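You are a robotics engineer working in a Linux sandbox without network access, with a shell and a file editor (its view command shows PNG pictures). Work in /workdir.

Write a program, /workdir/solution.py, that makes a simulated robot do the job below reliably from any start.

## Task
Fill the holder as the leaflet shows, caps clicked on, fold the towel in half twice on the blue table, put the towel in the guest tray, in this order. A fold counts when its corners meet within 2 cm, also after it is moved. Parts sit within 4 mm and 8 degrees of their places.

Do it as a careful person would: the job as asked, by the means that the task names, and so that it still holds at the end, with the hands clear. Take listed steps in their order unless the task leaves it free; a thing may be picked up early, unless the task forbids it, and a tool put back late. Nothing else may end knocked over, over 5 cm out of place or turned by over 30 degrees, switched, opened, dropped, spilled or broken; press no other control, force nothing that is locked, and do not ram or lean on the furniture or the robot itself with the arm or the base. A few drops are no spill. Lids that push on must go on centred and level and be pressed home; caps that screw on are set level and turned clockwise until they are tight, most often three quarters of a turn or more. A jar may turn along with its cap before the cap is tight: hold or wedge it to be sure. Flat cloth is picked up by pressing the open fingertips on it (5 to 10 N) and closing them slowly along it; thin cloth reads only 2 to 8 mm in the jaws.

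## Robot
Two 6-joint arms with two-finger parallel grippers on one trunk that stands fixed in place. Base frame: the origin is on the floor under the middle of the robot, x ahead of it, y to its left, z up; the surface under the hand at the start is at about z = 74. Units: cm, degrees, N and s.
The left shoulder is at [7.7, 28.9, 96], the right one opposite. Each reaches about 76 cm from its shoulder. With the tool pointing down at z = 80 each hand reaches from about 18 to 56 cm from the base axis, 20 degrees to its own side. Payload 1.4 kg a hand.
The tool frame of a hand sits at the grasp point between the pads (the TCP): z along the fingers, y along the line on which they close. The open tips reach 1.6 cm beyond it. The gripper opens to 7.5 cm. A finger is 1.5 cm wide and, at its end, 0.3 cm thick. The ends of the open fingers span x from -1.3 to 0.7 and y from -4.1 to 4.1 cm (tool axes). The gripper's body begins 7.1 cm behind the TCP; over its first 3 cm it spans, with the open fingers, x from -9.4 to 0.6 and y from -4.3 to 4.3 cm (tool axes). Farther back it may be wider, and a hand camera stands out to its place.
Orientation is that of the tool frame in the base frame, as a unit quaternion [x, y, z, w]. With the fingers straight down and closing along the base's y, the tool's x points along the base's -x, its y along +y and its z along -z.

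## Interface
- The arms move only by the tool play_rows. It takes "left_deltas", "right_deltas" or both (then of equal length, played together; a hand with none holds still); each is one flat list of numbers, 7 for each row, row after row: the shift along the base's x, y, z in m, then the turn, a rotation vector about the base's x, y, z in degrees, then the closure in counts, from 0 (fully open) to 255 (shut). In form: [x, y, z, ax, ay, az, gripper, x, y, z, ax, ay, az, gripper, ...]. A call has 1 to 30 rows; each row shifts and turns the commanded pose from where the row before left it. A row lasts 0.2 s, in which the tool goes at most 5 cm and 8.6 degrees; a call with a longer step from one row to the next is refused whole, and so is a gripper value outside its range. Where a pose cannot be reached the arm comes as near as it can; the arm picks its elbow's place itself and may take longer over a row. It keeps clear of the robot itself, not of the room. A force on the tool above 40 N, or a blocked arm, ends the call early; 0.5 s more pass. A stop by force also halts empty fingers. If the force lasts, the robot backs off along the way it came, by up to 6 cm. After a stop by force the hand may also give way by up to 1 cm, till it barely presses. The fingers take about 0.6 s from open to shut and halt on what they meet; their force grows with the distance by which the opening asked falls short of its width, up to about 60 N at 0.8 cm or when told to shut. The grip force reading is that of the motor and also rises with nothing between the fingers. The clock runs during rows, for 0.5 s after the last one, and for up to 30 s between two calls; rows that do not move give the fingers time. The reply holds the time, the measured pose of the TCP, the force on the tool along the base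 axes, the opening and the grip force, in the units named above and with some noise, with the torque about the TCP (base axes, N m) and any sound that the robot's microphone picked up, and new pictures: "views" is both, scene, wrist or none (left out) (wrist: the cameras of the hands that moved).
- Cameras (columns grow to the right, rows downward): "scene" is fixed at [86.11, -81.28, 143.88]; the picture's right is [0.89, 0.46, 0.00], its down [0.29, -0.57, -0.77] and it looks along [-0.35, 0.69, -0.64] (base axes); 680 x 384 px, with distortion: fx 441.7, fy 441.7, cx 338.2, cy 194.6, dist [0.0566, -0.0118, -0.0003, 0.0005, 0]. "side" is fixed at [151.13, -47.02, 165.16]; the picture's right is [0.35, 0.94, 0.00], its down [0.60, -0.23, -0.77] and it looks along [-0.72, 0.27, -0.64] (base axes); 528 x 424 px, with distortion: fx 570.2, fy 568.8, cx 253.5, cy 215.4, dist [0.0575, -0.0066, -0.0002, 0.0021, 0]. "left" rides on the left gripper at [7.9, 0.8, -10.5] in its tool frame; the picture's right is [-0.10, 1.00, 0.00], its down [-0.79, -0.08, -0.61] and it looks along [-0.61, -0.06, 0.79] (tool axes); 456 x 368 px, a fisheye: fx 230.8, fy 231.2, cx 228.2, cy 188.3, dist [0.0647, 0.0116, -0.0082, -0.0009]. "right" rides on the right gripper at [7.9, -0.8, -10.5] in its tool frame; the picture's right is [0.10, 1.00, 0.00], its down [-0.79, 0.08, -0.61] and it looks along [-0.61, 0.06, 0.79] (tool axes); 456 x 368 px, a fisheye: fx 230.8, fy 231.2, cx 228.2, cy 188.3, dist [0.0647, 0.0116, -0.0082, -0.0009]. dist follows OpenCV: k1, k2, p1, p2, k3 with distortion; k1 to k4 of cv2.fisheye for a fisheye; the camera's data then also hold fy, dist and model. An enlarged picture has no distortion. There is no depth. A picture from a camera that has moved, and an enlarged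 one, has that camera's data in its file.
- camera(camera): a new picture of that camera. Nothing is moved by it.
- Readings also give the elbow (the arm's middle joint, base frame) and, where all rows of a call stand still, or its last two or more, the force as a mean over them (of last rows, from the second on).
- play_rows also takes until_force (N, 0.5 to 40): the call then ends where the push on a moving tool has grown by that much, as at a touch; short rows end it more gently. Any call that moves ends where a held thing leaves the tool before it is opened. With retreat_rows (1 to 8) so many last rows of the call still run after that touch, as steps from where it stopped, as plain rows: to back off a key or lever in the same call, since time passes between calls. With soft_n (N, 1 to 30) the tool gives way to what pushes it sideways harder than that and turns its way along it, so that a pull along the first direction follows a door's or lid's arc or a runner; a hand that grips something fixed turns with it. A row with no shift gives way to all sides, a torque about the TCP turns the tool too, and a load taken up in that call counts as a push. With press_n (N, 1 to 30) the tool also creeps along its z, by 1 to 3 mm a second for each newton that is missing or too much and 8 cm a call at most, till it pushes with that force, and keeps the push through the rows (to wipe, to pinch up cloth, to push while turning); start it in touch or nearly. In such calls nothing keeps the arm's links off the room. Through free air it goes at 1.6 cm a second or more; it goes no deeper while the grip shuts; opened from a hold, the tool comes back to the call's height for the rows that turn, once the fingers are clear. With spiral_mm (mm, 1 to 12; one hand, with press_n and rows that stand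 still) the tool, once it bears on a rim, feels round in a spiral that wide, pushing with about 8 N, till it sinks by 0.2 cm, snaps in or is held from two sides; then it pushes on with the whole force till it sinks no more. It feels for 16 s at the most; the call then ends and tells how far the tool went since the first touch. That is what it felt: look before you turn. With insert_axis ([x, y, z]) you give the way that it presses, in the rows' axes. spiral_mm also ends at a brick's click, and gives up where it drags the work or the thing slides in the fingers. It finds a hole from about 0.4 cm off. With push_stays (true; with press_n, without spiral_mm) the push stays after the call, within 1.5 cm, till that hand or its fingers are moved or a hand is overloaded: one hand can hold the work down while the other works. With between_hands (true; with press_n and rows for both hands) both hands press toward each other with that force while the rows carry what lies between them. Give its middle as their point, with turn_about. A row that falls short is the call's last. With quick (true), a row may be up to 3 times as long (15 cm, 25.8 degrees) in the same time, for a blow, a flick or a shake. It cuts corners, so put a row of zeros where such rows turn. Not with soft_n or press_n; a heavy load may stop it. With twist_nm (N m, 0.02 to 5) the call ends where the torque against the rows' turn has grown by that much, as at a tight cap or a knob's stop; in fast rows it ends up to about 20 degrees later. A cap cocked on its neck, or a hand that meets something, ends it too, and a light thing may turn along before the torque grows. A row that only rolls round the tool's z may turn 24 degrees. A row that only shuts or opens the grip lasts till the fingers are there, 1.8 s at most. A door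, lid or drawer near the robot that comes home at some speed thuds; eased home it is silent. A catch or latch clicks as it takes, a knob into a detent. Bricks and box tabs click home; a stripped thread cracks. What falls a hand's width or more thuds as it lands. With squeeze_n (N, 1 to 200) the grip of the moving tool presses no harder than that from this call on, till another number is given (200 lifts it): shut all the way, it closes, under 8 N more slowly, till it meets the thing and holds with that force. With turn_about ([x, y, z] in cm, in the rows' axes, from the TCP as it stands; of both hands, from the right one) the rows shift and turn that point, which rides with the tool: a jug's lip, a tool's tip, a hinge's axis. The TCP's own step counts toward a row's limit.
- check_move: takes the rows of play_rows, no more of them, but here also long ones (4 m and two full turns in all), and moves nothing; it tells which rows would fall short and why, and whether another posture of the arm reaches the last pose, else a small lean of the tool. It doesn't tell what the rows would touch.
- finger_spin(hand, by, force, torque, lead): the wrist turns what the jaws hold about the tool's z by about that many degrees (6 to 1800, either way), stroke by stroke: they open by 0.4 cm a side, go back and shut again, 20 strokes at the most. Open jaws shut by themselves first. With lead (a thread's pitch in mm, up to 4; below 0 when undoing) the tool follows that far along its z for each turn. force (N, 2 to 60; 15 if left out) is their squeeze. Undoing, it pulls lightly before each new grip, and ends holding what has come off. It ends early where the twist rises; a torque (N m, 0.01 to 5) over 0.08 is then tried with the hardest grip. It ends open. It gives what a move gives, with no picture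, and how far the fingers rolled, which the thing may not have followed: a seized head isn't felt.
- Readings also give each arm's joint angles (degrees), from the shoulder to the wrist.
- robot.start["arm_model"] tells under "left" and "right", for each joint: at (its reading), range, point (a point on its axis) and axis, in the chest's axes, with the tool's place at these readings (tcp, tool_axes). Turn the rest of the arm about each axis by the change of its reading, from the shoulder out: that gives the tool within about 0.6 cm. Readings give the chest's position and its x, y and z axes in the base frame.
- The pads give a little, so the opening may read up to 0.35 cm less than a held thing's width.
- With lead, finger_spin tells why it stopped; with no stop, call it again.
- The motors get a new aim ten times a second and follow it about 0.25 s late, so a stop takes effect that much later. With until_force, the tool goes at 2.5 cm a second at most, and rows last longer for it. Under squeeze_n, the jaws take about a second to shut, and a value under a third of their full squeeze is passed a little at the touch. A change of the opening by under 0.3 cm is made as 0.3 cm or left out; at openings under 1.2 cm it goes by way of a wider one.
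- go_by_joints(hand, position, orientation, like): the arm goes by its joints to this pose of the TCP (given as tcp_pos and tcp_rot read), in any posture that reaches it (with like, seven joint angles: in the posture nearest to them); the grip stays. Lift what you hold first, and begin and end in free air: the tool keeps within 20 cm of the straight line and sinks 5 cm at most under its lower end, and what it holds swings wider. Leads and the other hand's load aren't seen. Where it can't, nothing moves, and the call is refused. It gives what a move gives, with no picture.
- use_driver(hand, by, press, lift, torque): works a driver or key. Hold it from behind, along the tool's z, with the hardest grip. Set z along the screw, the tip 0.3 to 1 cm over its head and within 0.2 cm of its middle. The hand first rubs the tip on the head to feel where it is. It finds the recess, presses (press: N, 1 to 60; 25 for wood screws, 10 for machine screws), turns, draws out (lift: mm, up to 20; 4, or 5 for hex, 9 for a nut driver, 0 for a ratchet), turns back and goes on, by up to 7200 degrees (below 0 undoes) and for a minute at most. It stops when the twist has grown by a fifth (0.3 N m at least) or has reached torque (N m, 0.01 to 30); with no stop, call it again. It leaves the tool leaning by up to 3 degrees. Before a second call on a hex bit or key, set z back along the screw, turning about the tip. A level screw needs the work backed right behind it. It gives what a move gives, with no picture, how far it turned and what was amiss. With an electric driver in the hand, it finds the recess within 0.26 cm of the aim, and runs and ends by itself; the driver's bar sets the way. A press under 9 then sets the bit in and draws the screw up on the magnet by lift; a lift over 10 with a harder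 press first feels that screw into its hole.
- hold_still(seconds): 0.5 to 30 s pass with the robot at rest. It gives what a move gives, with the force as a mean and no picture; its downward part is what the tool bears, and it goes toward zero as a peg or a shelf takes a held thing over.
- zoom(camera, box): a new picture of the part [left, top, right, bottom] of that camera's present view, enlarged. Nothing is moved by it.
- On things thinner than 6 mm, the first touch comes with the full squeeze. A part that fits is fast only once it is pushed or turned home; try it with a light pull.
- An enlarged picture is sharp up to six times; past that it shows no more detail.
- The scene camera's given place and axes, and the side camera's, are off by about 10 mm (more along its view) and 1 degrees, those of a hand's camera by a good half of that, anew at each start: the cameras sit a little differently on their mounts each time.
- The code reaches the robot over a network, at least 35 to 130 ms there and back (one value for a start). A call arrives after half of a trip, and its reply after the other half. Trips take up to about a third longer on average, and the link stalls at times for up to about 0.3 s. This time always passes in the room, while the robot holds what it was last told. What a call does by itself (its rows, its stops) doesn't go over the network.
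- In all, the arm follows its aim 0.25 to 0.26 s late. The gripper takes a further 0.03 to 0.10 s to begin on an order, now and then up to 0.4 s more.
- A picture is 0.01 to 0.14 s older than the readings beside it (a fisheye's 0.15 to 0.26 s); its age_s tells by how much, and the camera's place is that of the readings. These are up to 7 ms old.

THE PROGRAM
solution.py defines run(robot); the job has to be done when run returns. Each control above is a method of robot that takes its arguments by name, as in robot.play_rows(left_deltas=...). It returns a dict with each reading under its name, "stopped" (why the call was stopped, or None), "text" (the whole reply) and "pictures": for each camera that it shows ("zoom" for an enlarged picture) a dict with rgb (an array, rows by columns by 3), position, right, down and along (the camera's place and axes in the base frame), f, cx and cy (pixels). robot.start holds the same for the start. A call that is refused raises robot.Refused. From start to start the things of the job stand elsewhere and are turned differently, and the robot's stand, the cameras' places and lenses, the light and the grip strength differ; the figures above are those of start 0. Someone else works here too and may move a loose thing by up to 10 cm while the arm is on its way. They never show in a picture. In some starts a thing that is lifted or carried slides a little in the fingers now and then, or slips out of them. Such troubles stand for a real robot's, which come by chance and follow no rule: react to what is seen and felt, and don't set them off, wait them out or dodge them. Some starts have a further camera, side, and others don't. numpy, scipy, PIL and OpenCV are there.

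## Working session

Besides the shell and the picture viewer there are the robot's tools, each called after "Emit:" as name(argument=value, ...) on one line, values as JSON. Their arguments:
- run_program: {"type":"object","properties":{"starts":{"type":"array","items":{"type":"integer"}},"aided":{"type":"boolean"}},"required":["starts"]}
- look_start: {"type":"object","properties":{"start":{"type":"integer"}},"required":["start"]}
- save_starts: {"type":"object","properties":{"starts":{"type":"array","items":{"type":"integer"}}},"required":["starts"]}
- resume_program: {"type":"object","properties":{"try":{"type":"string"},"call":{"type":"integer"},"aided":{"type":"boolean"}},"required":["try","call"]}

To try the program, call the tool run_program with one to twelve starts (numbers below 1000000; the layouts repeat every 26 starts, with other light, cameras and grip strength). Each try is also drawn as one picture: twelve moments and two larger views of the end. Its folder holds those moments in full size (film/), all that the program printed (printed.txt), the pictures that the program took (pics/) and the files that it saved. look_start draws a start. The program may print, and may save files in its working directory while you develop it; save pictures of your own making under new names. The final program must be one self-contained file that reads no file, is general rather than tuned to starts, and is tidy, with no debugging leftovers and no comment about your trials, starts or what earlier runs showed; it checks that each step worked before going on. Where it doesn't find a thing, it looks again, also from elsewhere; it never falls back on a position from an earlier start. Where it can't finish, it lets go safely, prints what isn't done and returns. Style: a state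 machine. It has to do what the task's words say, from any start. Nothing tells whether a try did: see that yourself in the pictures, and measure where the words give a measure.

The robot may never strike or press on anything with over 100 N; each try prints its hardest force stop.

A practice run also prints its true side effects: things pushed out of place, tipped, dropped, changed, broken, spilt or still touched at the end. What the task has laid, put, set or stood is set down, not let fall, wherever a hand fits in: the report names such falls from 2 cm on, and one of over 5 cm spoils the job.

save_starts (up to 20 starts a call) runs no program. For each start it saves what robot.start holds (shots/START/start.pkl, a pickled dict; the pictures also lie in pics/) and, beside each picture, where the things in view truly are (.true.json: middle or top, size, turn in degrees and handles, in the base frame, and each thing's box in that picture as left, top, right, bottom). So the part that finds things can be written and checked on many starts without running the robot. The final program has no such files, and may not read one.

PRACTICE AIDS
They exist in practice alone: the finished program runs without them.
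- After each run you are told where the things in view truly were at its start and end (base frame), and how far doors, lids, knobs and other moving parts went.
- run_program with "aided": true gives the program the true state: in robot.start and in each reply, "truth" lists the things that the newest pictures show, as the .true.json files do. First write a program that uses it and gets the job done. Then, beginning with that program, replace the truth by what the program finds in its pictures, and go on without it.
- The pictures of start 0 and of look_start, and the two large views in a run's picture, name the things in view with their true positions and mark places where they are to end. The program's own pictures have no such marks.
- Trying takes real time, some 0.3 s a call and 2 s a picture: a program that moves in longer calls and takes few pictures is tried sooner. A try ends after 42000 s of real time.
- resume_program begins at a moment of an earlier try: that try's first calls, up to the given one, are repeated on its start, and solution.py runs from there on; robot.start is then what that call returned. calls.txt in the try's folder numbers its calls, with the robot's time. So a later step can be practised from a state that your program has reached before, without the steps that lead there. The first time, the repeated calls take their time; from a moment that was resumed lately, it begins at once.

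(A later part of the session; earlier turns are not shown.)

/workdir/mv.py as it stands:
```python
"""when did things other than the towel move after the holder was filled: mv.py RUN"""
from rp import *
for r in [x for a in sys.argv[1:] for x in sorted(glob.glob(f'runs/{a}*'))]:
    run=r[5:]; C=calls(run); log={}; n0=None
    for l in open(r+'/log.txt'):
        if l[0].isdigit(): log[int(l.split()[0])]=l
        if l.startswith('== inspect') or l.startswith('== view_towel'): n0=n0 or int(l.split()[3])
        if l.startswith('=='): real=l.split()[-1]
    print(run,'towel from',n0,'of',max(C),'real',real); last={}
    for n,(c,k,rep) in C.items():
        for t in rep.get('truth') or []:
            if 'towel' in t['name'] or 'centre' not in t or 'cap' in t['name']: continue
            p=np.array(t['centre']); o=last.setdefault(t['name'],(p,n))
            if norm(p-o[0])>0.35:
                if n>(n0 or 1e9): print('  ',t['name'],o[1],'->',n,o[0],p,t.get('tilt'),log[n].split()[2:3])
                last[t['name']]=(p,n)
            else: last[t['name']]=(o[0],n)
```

```bash
cd /workdir && python st.py 057; python tr.py 057; python mv.py 057; wc -l src/*.py; df -h . | tail -1
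```

```text
tart100 823 1: [0.7 0.9] [-2.1  1.4] len 39.4 2: [0.1 1.2 0.3] [0.8 2.2 1.1] [-1.7  0.7  0.3] [0.8 0.4 2.2] 3: [0.9 1.3 1.4] [-1.3  0.9  0.8] [1.  0.6 3.3] 
start84 450 1: [0.8 0.9] [-0.9  1.4] len 39.2 2: [ 0.1 -0.   0.4] [0.8 0.9 0.7] [-0.2  0.2  0.9] [ 0.4 -0.7  2.3] 3: [1.3 2.  0.8] [-0.2  1.8  0.9] [0.1 1.1 3. ] 
start88 339 1: [-0.2  1. ] [-0.7  1.3] len 39.3 2: [ 0.  -0.   0.3] [-0.2  1.   0.7] [0.5 1.6 1.1] [0.7 0.8 2.5] 3: [-0.5  1.5  0.8] [0.2 2.  1.5] [0.1 1.7 3.2] 
start89 345 1: [1.6 0.2] [0.8 0.5] len 38.5 
start89 351 1: [1.6 0.2] [0.8 0.5] len 38.5 
start89 357 1: [1.6 0.2] [0.8 0.5] len 38.5 
start89 363 1: [1.6 0.2] [0.8 0.5] len 38.5 
start89 369 1: [1.6 0.2] [0.8 0.5] len 38.5 
start89 375 1: [1.6 0.2] [0.8 0.5] len 38.5 
start89 381 1: [1.6 0.2] [0.8 0.5] len 38.5 
start89 387 1: [1.6 0.2] [0.8 0.5] len 38.5 
start89 393 1: [1.6 0.2] [0.8 0.5] len 38.5 
start89 399 1: [1.6 0.2] [0.8 0.5] len 38.5 
start91 355 1: [0.5 0.1] [-0.   0.4] len 39.5 2: [ 0.  -0.1  0.3] [0.4 0.2 1.4] [0.1 0.2 2. ] [-0.9 -1.5  2.1] 3: [-1.   0.9  2.5] [-1.3  0.7  3.6] [-3.  -0.9  3.5] 
start94 364 1: [ 1.7 -0.3] [1.2 1. ] len 38.2 2: [-0.2  3.   0.3] [1.4 2.8 1.6] [1.  1.9 1.8] [-0.1  0.8  2.2] 3: [2.1 0.4 1.8] [ 1.4 -0.1  2.2] [-0.2 -1.1  2.4] 
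start98 382 1: [0.6 0.6] [-0.7  1.1] len 39.7 2: [ 0.1 -0.   0.3] [0.6 0.5 1.4] [-0.7 -0.9  1.4] [-0.5 -1.9  1.9] 3: [0.7 1.  1.7] [-1.   0.3  1.8] [-1.  -0.6  2.3] 
start99 387 1: [-2.7  1.9] [0.1 1.2] len 38.2 2: [-0.3  0.1  0.3] [-2.7  2.   2.4] [-2.4  1.4  2.7] [-2.6 -0.5  5.1] 
start99 525 1: [-0.3  0.5] [-0.3  1.1] len 39.4 2: [ 0.  -0.   0.3] [-0.3  0.5  1.6] [-0.6 -1.1  1.4] [-0.9 -2.   2. ] 3: [-2.9  3.6  0.8] [-3.4  2.5  1.7] [-4.2  2.4  2.2] 
057_start100 r -1 crease [-2.  -9.9] hem [0.9 8.8] nip [-1.6 12.6] tray err [ 0.2 -0.1] lean 23 skew -0 top 78.1
057_start84 r -1 crease [-0.3 -8.8] hem [ 0.8 10.7] nip [-1.  13.2] tray err [ 0.2 -0.7] lean 22 skew -0 top 77.6
057_start88 r -1 crease [ 0.8 -7.9] hem [-0.3 11.3] nip [-2.4 13.4] tray err [ 0.  -0.5] lean 23 skew -0 top 77.8
057_start91 r -1 crease [ 0.6 -5.9] hem [-0.1 12.4] nip [-2.4 13.6] tray err [-0.3 -0.8] lean 24 skew -0 top 78.4
057_start94 r -1 crease [-3.2 -6.3] hem [-1.5 12.2] nip [-6.1 13.4] tray err [ 0.7 -2.3] lean 23 skew -0 top 78.1
057_start98 r -1 crease [  0.9 -10.4] hem [0.3 8.8] nip [-0.7 12.2] tray err [ 0.8 -0.4] lean 24 skew -0 top 78.3
057_start99 r -1 crease [-1.1 -8. ] hem [-1.  10.9] nip [-2.1 11.6] tray err [0.1 0.2] lean 26 skew -0 top 78.2
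057_start100 towel from 238 of 875 real 5135
057_start81 towel from None of 289 real 804
057_start84 towel from 239 of 501 real 2201
057_start87 towel from None of 339 real 780
057_start88 towel from 226 of 389 real 1526
   guest tray 379 -> 380 [ 50.7 -39.1  75.4] [ 50.3 -39.2  75.4] 0 ['release>sweep>sweep']
057_start89 towel from 225 of 400 real 1274
057_start91 towel from 240 of 406 real 1832
057_start93 towel from 237 of 364 real 1001
   guest tray 283 -> 284 [ 72.4 -21.5  75.4] [ 73.3 -21.4  75.4] 0 ['pinch>nip_hem>line']
057_start94 towel from 252 of 413 real 1677
   guest tray 403 -> 404 [ 76.8 -30.   75.4] [ 75.  -31.   75.4] 0 ['release>sweep>sweep']
057_start95 towel from 243 of 1510 real 8469
057_start98 towel from 222 of 433 real 1692
057_start99 towel from 226 of 578 real 2835
   198 src/a_geometry.py
   418 src/b_vision.py
   171 src/c_calibration.py
   460 src/d_scene.py
   299 src/e_arm.py
   327 src/f_holder.py
   188 src/g_towel.py
   267 src/h_strokes.py
   218 src/i_folding.py
   268 src/j_job.py
  2814 total
/dev/vda        252G   17G   65G  21% /
```

```bash
cd /workdir && cat src/h_strokes.py
```

```text
# ---------------------------------------------------------------------------------------------
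# Planning the ways of the towel
# ---------------------------------------------------------------------------------------------

NIP = np.array([0.2, 0.0, 1.6])
TILTS = np.arange(-25, 76, 7.5)
SWIVELS_ON_CLOTH = np.arange(-60, 61, 20)
LEANS = np.array([-20, -10, 0, 12, 24, 36, 48])
# Degrees by which the hand's stance may stray: while the cloth lies, while it bends and while it hangs.
FIRM, EASY, FREE = 5, 20, 35
DEAR = 10


class EdgeGrip:
    """A pinch across a short edge: one fingertip stays on the cloth, the other sweeps the hem up against it."""

    CLEAR = 1.2

    def __init__(self, layers, along, opening, leans):
        self.layers, self.along, self.opening, self.leans = layers, along, opening, leans
        self.hem = opening - self.CLEAR
        self.start = np.array([[1.5, -1, 10, leans[0], EASY], [along, -self.hem, 0, leans[1], FIRM]])


def stroke(along, outward, height, lean, give):
    """A way for the fingertips in the axes of a corner."""
    return np.stack(np.broadcast_arrays(along, outward, height, lean, give), -1).astype(float)


def drawn(sunk, drag, scale):
    """How far the hand has gone ahead once it has sunk so far: it first draws the hanging end straight."""
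    return np.maximum(sunk, 0) + drag * (1 - np.exp(-np.maximum(sunk + 1, 0) / scale))


def first_fold_strokes(grip):
    """Peeling the towel up, laying its lower half away from the robot, and bringing the upper half back."""
    sunk, angles = np.array([-4, -2, -0.5, 1, 2.5, 5, 8, 11]), np.radians([90, 70, 50, 35, 20, 0])
    radius = 12.25 - grip.along
    peel = stroke(grip.along + np.array([1, 4]), -grip.hem, [6, 14], 14, [EASY, FREE])
    lay = stroke(drawn(sunk + 1, 4.5, 2) - 4.5, 0, SHORT - grip.along - sunk, 10, FREE)
    arc = stroke(12.6 - radius * np.cos(angles), 0, 1.7 + 0.9 * radius * np.sin(angles), 10, [EASY] * 5 + [FIRM])
    return np.r_[grip.start, peel], np.r_[lay, arc]


def second_fold_stroke(grip):
    """A look at the strip's other end, the pinch, an arc to that end, and the way out from under the hem."""
    angles, radius = np.radians(np.arange(18, 181, 18)), LONG / 2 - grip.hem + 0.2
    shares = (1 - np.cos(angles)) / 2
    arc = stroke(grip.along, -grip.hem - 2 * radius * shares, 2.8 * shares + 0.8 * radius * np.sin(angles),
                 np.linspace(grip.leans[1], 5, 10), [EASY] * 9 + [15])
    return np.r_[[(1.5, 3 - LONG, 11, 10, EASY)], grip.start, arc, arc[-1:] + (0, -4.5, 2.5, 0, 0)]


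def carry_strokes(grip):
    """Lifting the stack by its corners, laying it down with the crease first, and the way out from under the hem."""
    sunk = np.array([-4, 0, 1.5, 3.5, 6, 10, 14, 17.7])
    ahead, aside = 0.85 * drawn(sunk, 4.7, 4), np.interp(sunk, (2, 17.7), (2.7, 0))
    lift = stroke(grip.along, -grip.hem - np.array([1, 4, 9, 13]), [5, 11, 17, 23], grip.leans[1], [10, 15, EASY, EASY])
    lay = stroke(grip.along + aside, ahead - ahead[-1] - 2.4, 19 - sunk, np.linspace(35, grip.leans[1], 8), [EASY] + [8] * 6 + [FIRM])
    return np.r_[grip.start, lift], np.r_[lay, lay[-1:] + (0, 3.5, 4, 0, 5)]


SHEET_GRIP = EdgeGrip(1, 1.6, 3.5, (10, 16))
STRIP_GRIP = EdgeGrip(2, 6.5, 5.0, (14, 22))
STACK_GRIP = EdgeGrip(4, 5.0, 7.0, (20, 28))
PEEL, FIRST_FOLD = first_fold_strokes(SHEET_GRIP)
SECOND_FOLD = second_fold_stroke(STRIP_GRIP)
LIFT_STACK, LAY_STACK = carry_strokes(STACK_GRIP)


def effort(arm, poses, opening):
    """How awkward poses are for an arm: without end where they are out of reach or something is in the way."""
    angles, slack = arm.reach(poses)
    cost, near = np.full(slack.shape, np.inf), slack > 1
    centres, radii = arm.balls(angles[near], opening)
    over_table = np.where(radii > 1.3, centres[..., 2] - TABLE_Z - 1.5, 9)
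    room = (np.minimum(arm.scene.gap(centres, hollow=True), over_table) - radii) * np.where(radii < 0.7, 2.5, 1)
    room = np.minimum(room.min(-1), arm.body_room(angles[near], opening))
    cost[near] = np.where(room > 0.3, 8 / np.minimum(slack[near], 16) + 1 / np.clip(room, 0.3, 3), np.inf)
    return cost


class Course:
    """An arm's way through frames for its fingertips, priced for each stance (tilt) of the hand.

    At each frame the hand may tilt and swivel from that stance by about the degrees given, and lean more or less.
    """

    def __init__(self, arm, frames, give, opening, swivels=(0,), leans=(0,)):
        stances, choices = grid([0], TILTS), grid(swivels, TILTS, leans)
        holds = turn(0, -choices[:, 2]) @ tool_pose(0 * UP, *choices[:, :2].T) @ shift(-NIP)
        self.options = frames[..., None, :, :] @ holds
        straying = (norm(stances[:, None] - choices[:, :2]) / np.reshape(give, (-1, 1, 1))) ** 2 + (choices[:, 2] / 30) ** 2
        cost = effort(arm, self.options, opening)[..., None, :] + straying
        self.picks, cost = cost.argmin(-1), cost.min(-1)
        self.costs = cost.mean(-2) + 0.3 * cost.max(-2) + abs(TILTS - 10) / 40
        self.arm, self.cost = arm, self.costs.min(-1)

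    @classmethod
    def along(cls, arm, opening, *parts, **freedom):
        """The course for strokes, each given with its corner."""
        frames = np.concatenate([corner.frames(rows) for corner, rows in parts], -3)
        return cls(arm, frames, np.concatenate([rows[:, 4] for _, rows in parts]), opening, **freedom)

    def poses(self, stance=None):
        stance = self.costs.argmin() if stance is None else stance
        if np.isinf(self.costs[stance]):
            raise Trouble(f'the {self.arm.hand} arm has no way with the towel')
        return self.options[np.arange(len(self.options)), self.picks[:, stance]]


def apart(courses):
    """The least distance between the two arms along their courses."""
    (left, left_radii), (right, right_radii) = (course.arm.balls(course.arm.reach(course.poses())[0], 3.5) for course in courses)
    return (norm(left[:, :, None] - right[:, None]) - left_radii[:, None] - right_radii).min()


def sites(scene, length, depth):
    """Free rectangles on the table, as the middles of their near sides, and the room round them."""
    along, inset, yaw = grid(np.arange(-33, 25, 3), np.arange(2.5, 17, 1.5), [-16, -8, 0, 8, 16]).T
    along = along + carry(inverse(scene.table), place(scene.holder))[0]
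    frames = scene.table @ shift(np.c_[along, inset, 0 * yaw]) @ turn(2, 90 + yaw)
    cloth = carry(frames, grid(np.linspace(0, depth, 6), np.linspace(-0.5, 0.5, 13) * length, [1]))
    room = np.minimum(scene.gap(cloth), scene.inset(cloth)).min(-1)
    return frames[room > 1.5], room[room > 1.5]


class Berth:
    """An arm's ways of laying a stack in the tray: with its corners at either end, and a little askew if need be."""

    def __init__(self, arm, side):
        end, skew, aside, along = grid([0, 180], np.arange(-24, 25, 8), np.arange(-2.4, 2.5, 1.2), [-1.5, 0, 1.5]).T
        frames = (arm.scene.tray @ turn(2, end) @ shift(np.c_[aside, along, 0 * end]) @ turn(2, skew)
                  @ shift([-SHORT / 4 - 0.7, side * LONG / 4, 0]))
        sideways = abs(skew) / 6 + abs(aside)
        for allowed in (1.4, 2.8, 4.1):
            fits = sideways < allowed
            self.courses = [Course.along(arm, 4, (Corner(frame, side), LAY_STACK), leans=side * LEANS) for frame in frames[fits]]
            costs = np.array([course.costs for course in self.courses]) + (0.6 * sideways ** 2 + abs(along) / 3)[fits, None]
            if costs.min() < DEAR or norm(place(arm.scene.tray) - arm.linkage.base) > 85:
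                break
        self.picks, self.costs = costs.argmin(0), costs.min(0)

    def poses(self, stance):
        return self.courses[self.picks[stance]].poses(stance)


def swing_to(arm, goal):
    """The way to a pose on which the hanging stack keeps off the bottles: the arm draws in or rises if need be."""
    shares, ways = np.linspace(0, 1, 13)[1:, None], []
    for delay, inward, lift in grid([1, 3], [0, 6, 12], [0, 4, 8]):
        angles = arm.angles + (arm.reach(goal)[0] - arm.angles) * shares ** (1, delay, delay, delay, 1, 1)
        poses = arm.drift @ arm.calibration.true_links(arm.hand, angles)[:, 6]
        poses = shift((lift * UP - inward * level(arm.heading_to(place(poses)))) * np.sin(np.pi * shares)) @ poses
        hem = place(poses @ shift(NIP))[:, None] + np.r_[4.5 * CIRCLE, 9 * CIRCLE] - (LONG / 2 + 1) * UP
        room = box_gap(arm.scene.holder, (-13, -1.7, -20), (13, 1.7, CEILING - TABLE_Z), hem).min(1)
        ways.append((effort(arm, poses, 1.5).clip(0, 50).max() + (delay + inward + lift) / 12 - room.clip(-9, 2.5).sum(), poses))
    return min(ways, key=lambda way: way[0])[1]


def folding_site(arms):
    """Where the strip's open side should lie so that all that follows is in reach, and the side of its flap."""
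    frames, room = sites(arms[0].scene, LONG + 2, SHORT / 2 + 0.5)
    first = 12 / np.minimum(room, 6) + sum(Course.along(arm, SHEET_GRIP.opening, (corner, FIRST_FOLD[[0, 7, -1]])).cost
                                           for arm, corner in zip(arms, Corner.pair(frames, LONG - 2)))
    frames, first = frames[np.isfinite(first)], first[np.isfinite(first)]
    ends, plans = Corner.pair(frames), []
    for flap, end in (ends, ends[::-1]):
        berths = {arm: Berth(arm, end.side).costs for arm in arms}
        carries = [(Course.along(arm, STACK_GRIP.opening, (end, LIFT_STACK[[1, -1]])).costs + berth).min(-1)
                   for arm, berth in berths.items() if np.isfinite(berth).any()]
        cost = first + np.min(carries, 0, initial=np.inf)
        for index in np.argsort(cost)[:min(40, np.isfinite(cost).sum())]:
            flip = (Corner(flap.pose[index], flap.side), SECOND_FOLD[::2])
            second = min(Course.along(arm, STRIP_GRIP.opening, flip).cost for arm in arms)
            plans.append((cost[index] + second, index, flap.side))
    cost, index, side = min(plans, default=(np.inf, 0, 0))
    if np.isinf(cost):
        raise Trouble('there is no place to fold the towel')
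    return frames[index], side


def spreading_stroke(height, depth):
    """Laying the towel from two hands, away from the robot, with its lower edge drawn flat."""
    sunk = np.r_[-2, 0, 1.5, np.linspace(4, height - 3.5, 4)]
    return stroke(np.minimum(drawn(sunk, 5, 2) - 5, depth - 2), 0, height - 2 - sunk, 0, FREE)


def spreading_site(arms):
    """The place where the towel can be laid out deepest with its near corners easy to pinch, and that depth."""
    best = (np.inf, None, 0)
    for depth in (25, 22, 19, 16):
        frames, room = sites(arms[0].scene, LONG + 4, depth)
        cost = 6 / np.minimum(room, 4) - depth / 2.5
        for arm, corner in zip(arms, Corner.pair(frames, LONG - 2)):
            rows = spreading_stroke(29, depth)[::3]
            cost = cost + Course(arm, corner.frames(rows), FREE, 3.5, SWIVELS_ON_CLOTH[1::2]).cost
            cost = cost + Course.along(arm, SHEET_GRIP.opening, (corner, PEEL[1:2] - [(2, 0, 0, 0, 0), (-4, 0, 0, 0, 0)])).cost
        if len(cost) and cost.min() < best[0]:
            best = (cost.min(), frames[cost.argmin()], depth)
    if best[1] is None:
        raise Trouble('there is no place to spread the towel')
    return best[1:]


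def feasible(courses):
    return all(course.cost < DEAR for course in courses) and apart(courses) > 2


def plan_fold(arms, footprint, tips, site, least):
    """Both arms' courses for the first fold and the corners they start from, if a long edge lies flat."""
    for pair in permutations([tip for tip in tips if tip.flat and tip.corner.score > least], 2):
        left, right = corners = [tip.corner for tip in pair]
        facing = max(left.points_to(right.point), right.points_to(left.point)) < 30
        if left.side > right.side and facing and footprint.promise(*pair) > 2:
            courses = [Course.along(arm, SHEET_GRIP.opening, (corner, PEEL), (end, FIRST_FOLD))
                       for arm, corner, end in zip(arms, corners, Corner.pair(site, LONG - 4))]
            if feasible(courses):
                return courses, corners
    return None


def course_from(arm, tip, frames, give):
    """The easiest course that begins with a pinch at a tip of the towel and goes on through these frames."""
    ways = [(STRIP_GRIP, tip.point - STRIP_GRIP.hem * level(tip.outward), tip.outward + swing, 1 + abs(swing) / 25)
            for swing in (0, -25, 25, -50, 50)]
    if tip.flat:
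        ways.append((SHEET_GRIP, place(tip.corner.frames(SHEET_GRIP.start)[1]), tip.corner.heading + 90 * tip.corner.side, 0))
    courses = []
    for grip, nip, outward, price in ways:
        side = 1 if wrap(outward - azimuth(frames[0, :3, 0])) > 0 else -1
        hem = Corner(flat_pose(*nip[:2], outward - 90 * side) @ shift([-grip.along, side * grip.hem, 0]), side)
        pinches = raised(hem.frames(grip.start)[1], np.array([0, 4, 10.5]))
        course = Course(arm, np.r_[pinches, frames], [FIRM, 10, EASY] + [give] * len(frames), grip.opening + 2, SWIVELS_ON_CLOTH)
        astride_rim = abs(arm.scene.within_tray(np.linspace(nip, nip + grip.opening * level(outward), 6))).min() < 1.5
        course.grip, course.hem, course.cost = grip, hem, course.cost + price + DEAR * astride_rim
        courses.append(course)
    return min(courses, key=lambda course: course.cost)


def plan_spread(arms, tips, site):
    """Both arms' courses from a pinch at two tips of the towel to where it hangs over the site."""
    tips = sorted(tips, key=lambda tip: -tip.point @ site[:3, 1])
    middles = raised(between(edge_between(*tips), site @ shift([-5, 0, 0]), [0.1, 0.3, 0.55, 0.8, 1]),
                     np.array([17, 23, 27, 29, 29]))
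    ends = Corner.pair(middles, norm(tips[0].point - tips[1].point) - 8)
    courses = [course_from(arm, tip, end.pose, FREE) for arm, tip, end in zip(arms, tips, ends)]
    return courses if feasible(courses) else None


def shaking_course(arm, tip, start, end):
    """From a pinch up to where the towel hangs free, and down a slope that lays it out."""
    shares = np.array([(0.1, 0.1, 0.45), (0.3, 0.3, 0.68), (0.65, 0.65, 0.88), (1, 1, 1)])
    nip = tip.point - 3 * level(tip.outward)
    points = np.r_[nip + (start - nip) * shares, np.linspace(start, end, 7)[1:]]
    return course_from(arm, tip, shift(points) @ turn(2, arm.heading_to(points)), 60)


def plan_shake(arms, tips, lanes):
    """The easiest course that hangs the towel from one of its tips, the first if it can be, and lays it in a lane."""
    for tip in tips:
        for height in (48, 43, 38):
            course = min((shaking_course(arm, tip, start + height * UP, end + 2 * UP)
                          for arm in arms for lane in lanes for start, end in (lane, lane[::-1])), key=lambda course: course.cost)
            if course.cost < DEAR:
                return course
    raise Trouble('no tip of the towel is within reach')
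```

```bash
cd /workdir && cat src/i_folding.py src/j_job.py
```

```text
# ---------------------------------------------------------------------------------------------
# Handling the towel
# ---------------------------------------------------------------------------------------------

def nip_of(arm):
    return place(arm.pose @ shift(NIP))


def holds_cloth(arm):
    return arm.load is None and arm.closure > 250 and arm.gap > 0.08 and arm.reading('finger_force') > 1.5


def sweep(paths, speed=3.0, held=True):
    """Leads the fingertips of one hand or both through their poses, in step."""
    ways = {arm: np.concatenate([[arm.command], arm.linkage.tool(arm.aim_for(np.array(poses)))]) @ shift(NIP)
            for arm, poses in paths.items()}
    steps = np.array([difference(way[:-1], way[1:]) for way in ways.values()])
    time = np.r_[0, np.cumsum(np.maximum(norm(steps[..., :3]) / speed, norm(steps[..., 3:]) / 7).max(0) + 1e-6)]
    moments = np.interp(eased(int(np.ceil(1.32 * time[-1]))) * time[-1], time, np.arange(len(time)))
    legs = np.minimum(moments.astype(int), len(time) - 2)
    rows = {arm: arm.rows(np.concatenate([between(way[leg], way[leg + 1], [moment - leg]) for leg, moment in zip(legs, moments)])
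                          @ shift(-NIP)) for arm, way in ways.items()}
    reply = next(iter(paths)).link.play(rows)
    if reply['stopped']:
        raise Trouble(f'the hands stopped: {reply["stopped"]}')
    if held and not all(map(holds_cloth, paths)):
        raise Trouble('the towel has slipped from the fingers')


def nip_hem(arm, grip, hem, stance):
    """Presses the open fingertips down astride a hem and closes them slowly while the inner one stands still."""
    closed = np.linspace(0, grip.opening - 0.8, 11)
    outer_finger = hem.frames(stroke(grip.along, grip.CLEAR - closed, 0, np.linspace(*grip.leans, 11), 0))
    poses = outer_finger @ shift(np.outer((closed - grip.opening) / 2, [0, hem.side, 0])) @ stance
    arm.line(raised(poses[0], 4))
    arm.approach(raised(poses[0], 1.5))
    arm.line(poses[0], 0.7)
    press = dict(press_n=6, insert_axis=[0, 0, -1])
    arm.grip(grip.opening, 3, squeeze_n=200, **press)
    rows = arm.rows(poses)
    rows[:, 2], rows[:, 6] = 0, closure_for(grip.opening - closed[1:])
    arm.link.play({arm: rows}, **press)
    arm.link.play({arm: np.c_[np.zeros((2, 6)), [255, 255]]})
    if not holds_cloth(arm):
        arm.grip(grip.opening)
        raise Trouble('the fingers have missed the towel')


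def pinch(course, footprint):
    """Takes hold of the tip at which a course begins."""
    arm, grip, poses = course.arm, course.grip, course.poses()
    arm.rise()
    arm.travel(poses[2], grip.opening)
    if not footprint.still_there(arm.look()):
        raise Trouble('the towel has been moved')
    nip_hem(arm, grip, course.hem, inverse(course.hem.frames(grip.start)[1]) @ poses[0])


def look_at_corner(arm, grip, corner, pose):
    arm.rise()
    arm.travel(pose, grip.opening)
    seen = corner.fitted([arm.look()], grip.layers)
    if seen.score < FLAT - 0.15:
        raise Trouble('a corner of the towel does not lie as it did')
    return seen


def grip_edge(arm, grip, corner, poses):
    """Looks at a corner from the first pose and pinches the hem beside it in the stance of the second."""
    seen = look_at_corner(arm, grip, corner, poses[0])
    nip_hem(arm, grip, seen, inverse(corner.frames(grip.start)[1]) @ poses[1])
    return seen


def release(arms, opening=3.0, ways_out=None):
    """Opens slowly, so that the hem unbends, draws the fingers out from under it and goes up."""
    arms[0].link.play({arm: np.c_[np.zeros((6, 6)), np.linspace(arm.closure, closure_for(opening), 7)[1:]] for arm in arms})
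    if ways_out:
        sweep(dict(zip(arms, ways_out)), 1.0, held=False)
    for arm in arms:
        arm.rise(1.5)


def stretch(arms):
    """Draws the hands apart till the towel is taut between them, and eases off. Gives their distance."""
    left, right = arms
    way = unit((nip_of(left) - nip_of(right)) * (1, 1, 0))

    def widen(by):
        left.link.play({arm: [np.r_[way * by / 400 * arm.linkage.side, 0, 0, 0, 255]] * 2 for arm in arms})
        return norm(nip_of(left) - nip_of(right))

    spans = [0, widen(1.5)]
    while spans[-1] - spans[-2] > 0.8 and spans[-1] < DIAGONAL - 3:
        spans.append(widen(1.5))
    if not all(map(holds_cloth, arms)):
        raise Trouble('the towel has slipped from the fingers')
    return spans[-1] - 0.3


def spread_out(courses, footprint, site, depth):
    for course in courses:
        pinch(course, footprint)
    sweep({course.arm: course.poses()[1:] for course in courses})
    lay_out([course.arm for course in courses], site, depth)


def lay_out(arms, site, depth):
    """Draws the hanging towel taut and lays it out away from the robot."""
    span = stretch(arms)
    for height in np.arange(np.clip(LONG * SHORT / (span + 3) + 3, 27, 37), 22, -2):
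        courses = [Course.along(arm, 3, (end, spreading_stroke(height, depth)), swivels=SWIVELS_ON_CLOTH)
                   for arm, end in zip(arms, Corner.pair(site, span))]
        if all(np.isfinite(course.cost) for course in courses):
            break
    sweep({course.arm: course.poses()[:1] for course in courses})
    sweep({course.arm: course.poses()[1:] for course in courses}, 2.5)
    release(arms)


def shake_out(course, footprint):
    """Lets the towel hang from one hand, which untangles it, and lays it down at full length."""
    arm, poses = course.arm, course.poses()
    arm.other.park()
    pinch(course, footprint)
    sweep({arm: poses[1:7]}, 4)
    sweep({arm: poses[7:]})
    release([arm])


def fold_lengthwise(courses, corners, site, flap_side):
    """Hangs the towel from the ends of a long edge, lays half of it down and sets these corners on the lower ones.

    The upper half will run on the inside of the second fold, so it is set back a little from the flap's end.
    Gives the middle of the strip's open side; if the lower edge does not come to lie flat, the towel is left hanging.
    """
    arms = [course.arm for course in courses]
    for course, corner in zip(courses, corners):
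        grip_edge(course.arm, SHEET_GRIP, corner, course.poses())
    sweep({course.arm: course.poses()[2:len(PEEL) + 1] for course in courses})
    span, lower = stretch(arms), Corner.pair(site)

    def follow(rows, speed, setback=0.0):
        ends = Corner.pair(edge_between(*lower) @ shift([0, -flap_side * setback, 0]), span)
        sweep({course.arm: Course.along(course.arm, 3, (end, rows)).poses(course.costs.argmin())
               for course, end in zip(courses, ends)}, speed)

    follow(FIRST_FOLD[:-3], 2)
    for rows, reach, speed in ((FIRST_FOLD[-3:-1], 6, 1.5), (FIRST_FOLD[-1:], 2.5, 1)):
        seen = [corner.fitted([arm.look()], 1, reach, 20) for arm, corner in zip(arms, lower)]
        if min(corner.score for corner in seen) < FLAT - 0.1 or abs(norm(seen[0].point - seen[1].point) - LONG) > 1.5:
            follow(FIRST_FOLD[[-5, -7, -9, 0]], 2)
            return None
        lower = Corner.pair(edge_between(*seen))
        follow(rows, speed, LAYER)
    release(arms)
    return edge_between(*lower)


def fold_across(arms, flap, end):
    """Flips one end of the strip onto the other."""
    course = min((Course.along(arm, STRIP_GRIP.opening, (flap, SECOND_FOLD)) for arm in arms), key=lambda course: course.cost)
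    arm, stance, poses = course.arm, course.costs.argmin(), course.poses()
    arm.other.park()
    end = look_at_corner(arm, STRIP_GRIP, end, poses[0])
    flap = grip_edge(arm, STRIP_GRIP, flap, poses[1:])
    arc = SECOND_FOLD[3:]
    from_flap, to_end = flap.frames(arc), Corner(end.pose @ shift([0, flap.side * LONG, 0]), flap.side).frames(arc)
    shares = np.linspace(0, 1.1, len(arc)).clip(0, 1)
    frames = np.concatenate([between(a, b, [share]) for a, b, share in zip(from_flap, to_end, shares)])
    poses = Course(arm, frames @ turn(0, flap.side * 36 * shares), arc[:, 4], 3, leans=flap.side * LEANS[2:]).poses(stance)
    sweep({arm: poses[:-1]}, 2.5)
    release([arm], 3.0, [poses[-1:]])


def take_stack(arms, corner):
    """Lifts the folded towel by the end with its corners. Gives the arm and its stance."""
    courses = [Course.along(arm, STACK_GRIP.opening, (corner, LIFT_STACK)) for arm in arms]
    costs = np.array([course.costs + Berth(course.arm, corner.side).costs for course in courses])
    index, stance = np.unravel_index(costs.argmin(), costs.shape)
    if np.isinf(costs.min()):
        raise Trouble('no arm reaches from the towel to the tray')
    arm, poses = arms[index], courses[index].poses(stance)
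    arm.other.park()
    grip_edge(arm, STACK_GRIP, corner, poses)
    sweep({arm: poses[2:]})
    return arm, stance


def lay_stack(arm, side, stance):
    """Swings the hanging stack over the tray and lays it in. Gives the heading of its short edges."""
    scene = arm.scene
    for _ in range(3):
        poses = Berth(arm, side).poses(stance)
        sweep({arm: swing_to(arm, poses[0])})
        if not scene.tray_moved([arm.look()] + fixed_views(arm.link, scene)):
            break
    sweep({arm: poses[1:-1]}, 2)
    release([arm], 4.0, [poses[-1:]])
    return azimuth(poses[-1][:3, 1]) - 90


def put_down(arms):
    """Lowers whatever the hands still hold as far as there is room, and lets go of it."""
    paths = {}
    for arm in arms:
        lowest = load_foot(arm)[2] if arm.load else nip_of(arm)[2] - 3
        way = raised(arm.pose, np.linspace(0, min(0, TABLE_Z - lowest), 24))
        free = np.isfinite(effort(arm, way, 3.5))
        paths[arm] = way[[np.argmin(np.r_[free[1:], False])]]
    sweep(paths, held=False)
    for arm in arms:
        arm.load = None
    release(arms, 4.2)


# ---------------------------------------------------------------------------------------------
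# The state machine
# ---------------------------------------------------------------------------------------------

MOST_UNFOLDINGS = 40


class Job:
    def __init__(self, robot):
        self.link, self.scene = Link(robot), Scene()
        self.arms = self.left, self.right = [Arm(hand, self.link, self.scene) for hand in HANDS]
        self.left.other, self.right.other = self.right, self.left
        self.way = self.missing = None
        self.troubles = self.searches = self.picks = self.folds = self.refolds = 0
        self.towel = self.tips = self.ends = self.open_side = self.laid_at = None
        self.spread_site = self.fold_site = None
        self.unfoldings, self.shifted = [], False
        self.chance = np.random.default_rng(0)

    def survey(self):
        scene, pictures = self.scene, self.link.readings['pictures']
        views = []
        for camera in ('side', 'scene'):
            if camera in pictures:
                views.append(scene.view(camera, pictures[camera]))
                scene.observe(views[-1])
        views += [arm.take_in(pictures[arm.hand]) for arm in self.arms]
        scene.find_fixtures(views)
        for arm in (self.right, self.left):
            arm.other.park()
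            feet = np.array([scene.foot(thing) for thing in scene.things if thing.support > 0.45])
            holder = place(scene.holder)
            targets = [feet.mean(0), holder, (feet.mean(0) + holder) / 2] * 2
            if arm is self.right:
                targets = [holder, carry(scene.holder, [20, -12, 0]), (feet.mean(0) + holder) / 2] * 2
            views += [view for view in (look_at(arm, target) for target in targets) if view]
        scene.find_fixtures(views)
        return 'choose'

    def target(self, kind):
        """Where a thing of this kind goes next, and the bottle that a cap would go on."""
        if kind != CAP:
            return self.scene.hole(kind), None
        bottle = next(bottle for bottle in map(self.scene.seated, BOTTLES[3::-1]) if not bottle.capped)
        return self.scene.foot(bottle) + CAP_SEAT * UP, bottle

    def choose(self):
        """Bottles first, then caps; the far end of the holder before the near one."""
        scene = self.scene
        wanted = [kind for kind in BOTTLES[::-1] if not scene.seated(kind)]
        if not wanted and all(scene.seated(kind).capped for kind in BOTTLES[:4]):
            return 'inspect'
        self.missing = next((kind for kind in wanted or [CAP] if not scene.loose(kind)), None)
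        if self.missing is not None:
            return 'search'
        ways = [plan_carry(self.arms, thing, *self.target(kind)) for kind in wanted or [CAP] for thing in scene.loose(kind)]
        ways = [way for way in ways if way]
        if not ways:
            raise Trouble('there is no way to grip the things that are left')
        self.way = min(ways, key=lambda way: way.cost - 3 * way.thing.kind + 4 * way.thing.failures)
        return 'pick' if self.picks < 60 else 'give_up'

    def search(self):
        self.searches += 1
        target = self.scene.place_to_search(self.missing)
        if (target is None or self.searches > 10) and self.missing == CAP and not self.shifted:
            return 'shift_towel'
        if target is None or self.searches > 50:
            return 'give_up'
        look_with_either(self.arms, target, 0.3)
        return 'choose'

    def pick(self):
        self.picks += 1
        self.way.thing.failures += 1
        pick_up(self.way)
        return 'put'

    def put(self):
        if not self.way.final:
            set_down(self.way)
        elif self.way.thing.kind == CAP:
            press_cap(self.way, self.target(CAP)[1])
        else:
            seat_bottle(self.way)
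        return 'choose'

    def recover(self):
        """After trouble: find out what the hands still hold, get clear of the work and look."""
        holding = [arm for arm in self.arms if holds_cloth(arm)]
        if holding:
            put_down(holding)
        for arm in self.arms:
            if arm.load and arm.gap < width_of(arm.load.kind) - 0.9:
                self.scene.lose(arm.load, load_foot(arm))
                arm.load = None
            if arm.load and self.way.snapped:
                self.target(CAP)[1].capped = True
                let_go(arm)
            arm.rise()
            if arm.load:
                return 'replan'
        return 'choose' if self.scene.sought else 'view_towel'

    def replan(self):
        """The hand still holds its load: it tries once more, then sets the thing down to grip it anew."""
        way, arm = self.way, self.way.arm
        check_load(arm)
        target, bottle = self.target(arm.load.kind)
        held = {(arm, way.slant): (0, way.pick)}
        again = cheapest_carry(way.thing, held, target, grasp_options([arm], arm.load.kind, target, 1.0, [bottle]), True)
        if again is None or way.setbacks:
            again = relay([arm], way.thing, held) or relay([arm], way.thing, held, None, 90) or again
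        if again is None:
            raise Trouble(f'there is no place for the {NAMES[arm.load.kind]}')
        self.way, again.setbacks = again, way.setbacks + 1
        return 'put'

    def look_at_towel(self):
        scene = self.scene
        around = self.towel.middle if self.towel else scene.heap.mean(0) if len(scene.heap) else spot_towel(self.arms)
        around, self.laid_at = at_height(around, TABLE_Z) if self.laid_at is None else self.laid_at, None
        self.towel = survey_towel(self.arms, around, 2 ** self.folds)
        return self.towel

    def best_tips(self):
        """The towel's tips, those first that are most like corners; chance keeps a vain try from repeating."""
        return sorted(self.tips, key=lambda tip: self.chance.normal(0, 0.1) - tip.likeness - norm(tip.point - self.towel.middle) / 25)

    def shift_towel(self):
        """A cap that is nowhere to be seen may lie under the towel."""
        scene, towel = self.scene, self.look_at_towel()
        self.tips = towel.tips()
        lanes = carry(sites(scene, 28, 16)[0], [(8, 9, 0), (8, -9, 0)])
        lanes = lanes[np.argsort(abs(norm(lanes.mean(1) - towel.middle) - 30) + abs(scene.inset(lanes) - 19).max(1))[:3]]
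        shake_out(plan_shake(self.arms, self.best_tips(), lanes), towel)
        self.shifted, self.laid_at = True, lanes[0].mean(0)
        scene.find_heap(self.look_at_towel().views + fixed_views(self.link, scene))
        scene.search_anew(CAP, towel.middle)
        return 'choose'

    def inspect(self):
        """Looks whether the holder is filled as it should be; from then on only the towel and the tray matter."""
        scene = self.scene
        views = [view for kind in (ORANGE, PINK) for view in look_with_either(self.arms, scene.hole(kind) + 4 * UP, 0.5)]
        for bottle in map(scene.seated, BOTTLES):
            if scene.absent(views, bottle):
                scene.lose(bottle, scene.foot(bottle))
                return 'choose'
        scene.things, scene.sought = [thing for thing in scene.things if thing.seated], ()
        self.troubles = 0
        look_at_tray(self.arms)
        return 'view_towel'

    def view_towel(self):
        """Judges from the towel's outline how far the folding has got. An untidy towel is opened and folded again."""
        towel = self.look_at_towel()
        if self.scene.tray_moved(towel.views) or self.fold_site is None:
            self.spread_site, self.fold_site = spreading_site(self.arms), folding_site(self.arms)
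        if self.folds:
            near_side, depth, length = towel.box(self.open_side)
            self.ends = Corner.pair(near_side, length)[::self.fold_site[1]]
            in_tray = self.scene.within_tray(towel.points).min() > -2
            leeway = 1.5 + in_tray + 0.5 * self.refolds
            neat = abs(depth - SHORT / 2 - 0.9) < leeway and towel.area > 0.8 * depth * length
            if neat and self.folds == 2 and abs(length - LONG / 2 - 0.5) < leeway:
                return 'finish' if in_tray else 'stow'
            if neat and abs(length - LONG - 0.7) < leeway:
                self.folds = 1
                return 'fold_across'
            self.refolds += 1
        self.folds, self.tips = 0, towel.tips()
        return 'fold_lengthwise' if len(self.unfoldings) < MOST_UNFOLDINGS else 'give_up'

    def shake_out(self):
        site, depth = self.spread_site
        lanes = carry(site @ shift(grid([depth / 2], [0, 3, -3, 6, -6, 9, -9], [0])), [(0, 24, 0), (0, -24, 0)])
        lane = lanes[self.scene.gap(lanes + UP).min(1).clip(0, 6).argmax()]
        self.unfoldings.append('shake')
        shake_out(plan_shake(self.arms, self.best_tips(), [lane]), self.towel)
        self.laid_at = lane.mean(0)
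        return 'view_towel'

    def spread_out(self):
        """Lifts the towel by two tips that lie far apart; those that hung lowest the last time are the surest."""
        site, depth = self.spread_site
        pairs = [pair for pair in combinations(self.tips, 2)
                 if norm(pair[0].point - pair[1].point) > SHORT + 3 and self.towel.promise(*pair) > 0.4]
        uphill = site[:3, 0] * 0.03 * (self.unfoldings[-1:] != ['shake'])
        pairs.sort(key=lambda pair: (pair[0].point + pair[1].point) @ uphill - self.towel.promise(*pair) + self.chance.normal(0, 0.05))
        plans = (plan_spread(self.arms, pair, site) for pair in pairs)
        courses = next(filter(None, plans), None) if 'shake' in self.unfoldings[-5:] else None
        if courses is None:
            return 'shake_out'
        self.unfoldings.append('spread')
        spread_out(courses, self.towel, site, depth)
        self.laid_at = carry(site, [depth / 2, 0, 0])
        return 'view_towel'

    def fold_lengthwise(self):
        site, flap_side = self.fold_site
        worth_trying = self.towel.area > 0.58 * LONG * SHORT and self.unfoldings[-3:] != ['fold'] * 3
        least = 0.85 - 0.01 * len(self.unfoldings)
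        plan = plan_fold(self.arms, self.towel, self.best_tips(), site, least) if worth_trying else None
        if plan is None:
            return 'spread_out'
        self.unfoldings.append('fold')
        edge = fold_lengthwise(*plan, site, flap_side)
        if edge is None:
            lay_out(self.arms, *self.spread_site)
            self.laid_at = carry(self.spread_site[0], [SHORT / 2, 0, 0])
        else:
            self.folds, self.open_side, self.laid_at = 1, azimuth(edge[:3, 0]), carry(edge, [SHORT / 4, 0, 0])
        return 'view_towel'

    def fold_across(self):
        fold_across(self.arms, *self.ends)
        self.folds, self.laid_at = 2, carry(self.ends[1].pose, [SHORT / 4, -self.ends[1].side * LONG / 4, 0])
        return 'view_towel'

    def stow(self):
        corner = self.ends[1]
        look_at_tray(self.arms)
        arm, stance = take_stack(self.arms, corner)
        self.open_side = lay_stack(arm, corner.side, stance)
        self.laid_at = place(self.scene.tray) + 0.8 * UP
        return 'view_towel'

    def finish(self):
        self.withdraw()
        print('Done: the holder is filled and the folded towel lies in the tray.')

    def give_up(self):
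        self.withdraw()
        for kind in BOTTLES:
            bottle = self.scene.seated(kind)
            if bottle is None:
                print(f'Not done: the {NAMES[kind]} is not in the holder.')
            if kind != PURPLE and not (bottle and bottle.capped):
                print(f'Not done: the {NAMES[kind]} has no cap on.')
        print(f'Not done: the towel does not lie folded in the tray; {self.folds} of its 2 folds are made.')

    def withdraw(self):
        """Sets down what the hands still hold and takes them away from the work."""
        for arm in self.arms:
            try:
                if arm.load or holds_cloth(arm):
                    put_down([arm])
                arm.park()
            except Trouble as trouble:
                print(f'The {arm.hand} arm stays where it is: {trouble}.')

    STATES = ('survey', 'choose', 'search', 'pick', 'put', 'recover', 'replan', 'shift_towel', 'inspect', 'view_towel',
              'shake_out', 'spread_out', 'fold_lengthwise', 'fold_across', 'stow', 'finish', 'give_up')

    def work(self, state):
        """Runs the states, each of which names the next one."""
        while state in self.STATES:
            try:
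                state = getattr(self, state)()
            except Trouble as trouble:
                print(f'Setback in {state}: {trouble}.')
                self.troubles += 1
                state = 'recover' if self.troubles < 10 else 'give_up'


def run(robot):
    Job(robot).work('survey')
```

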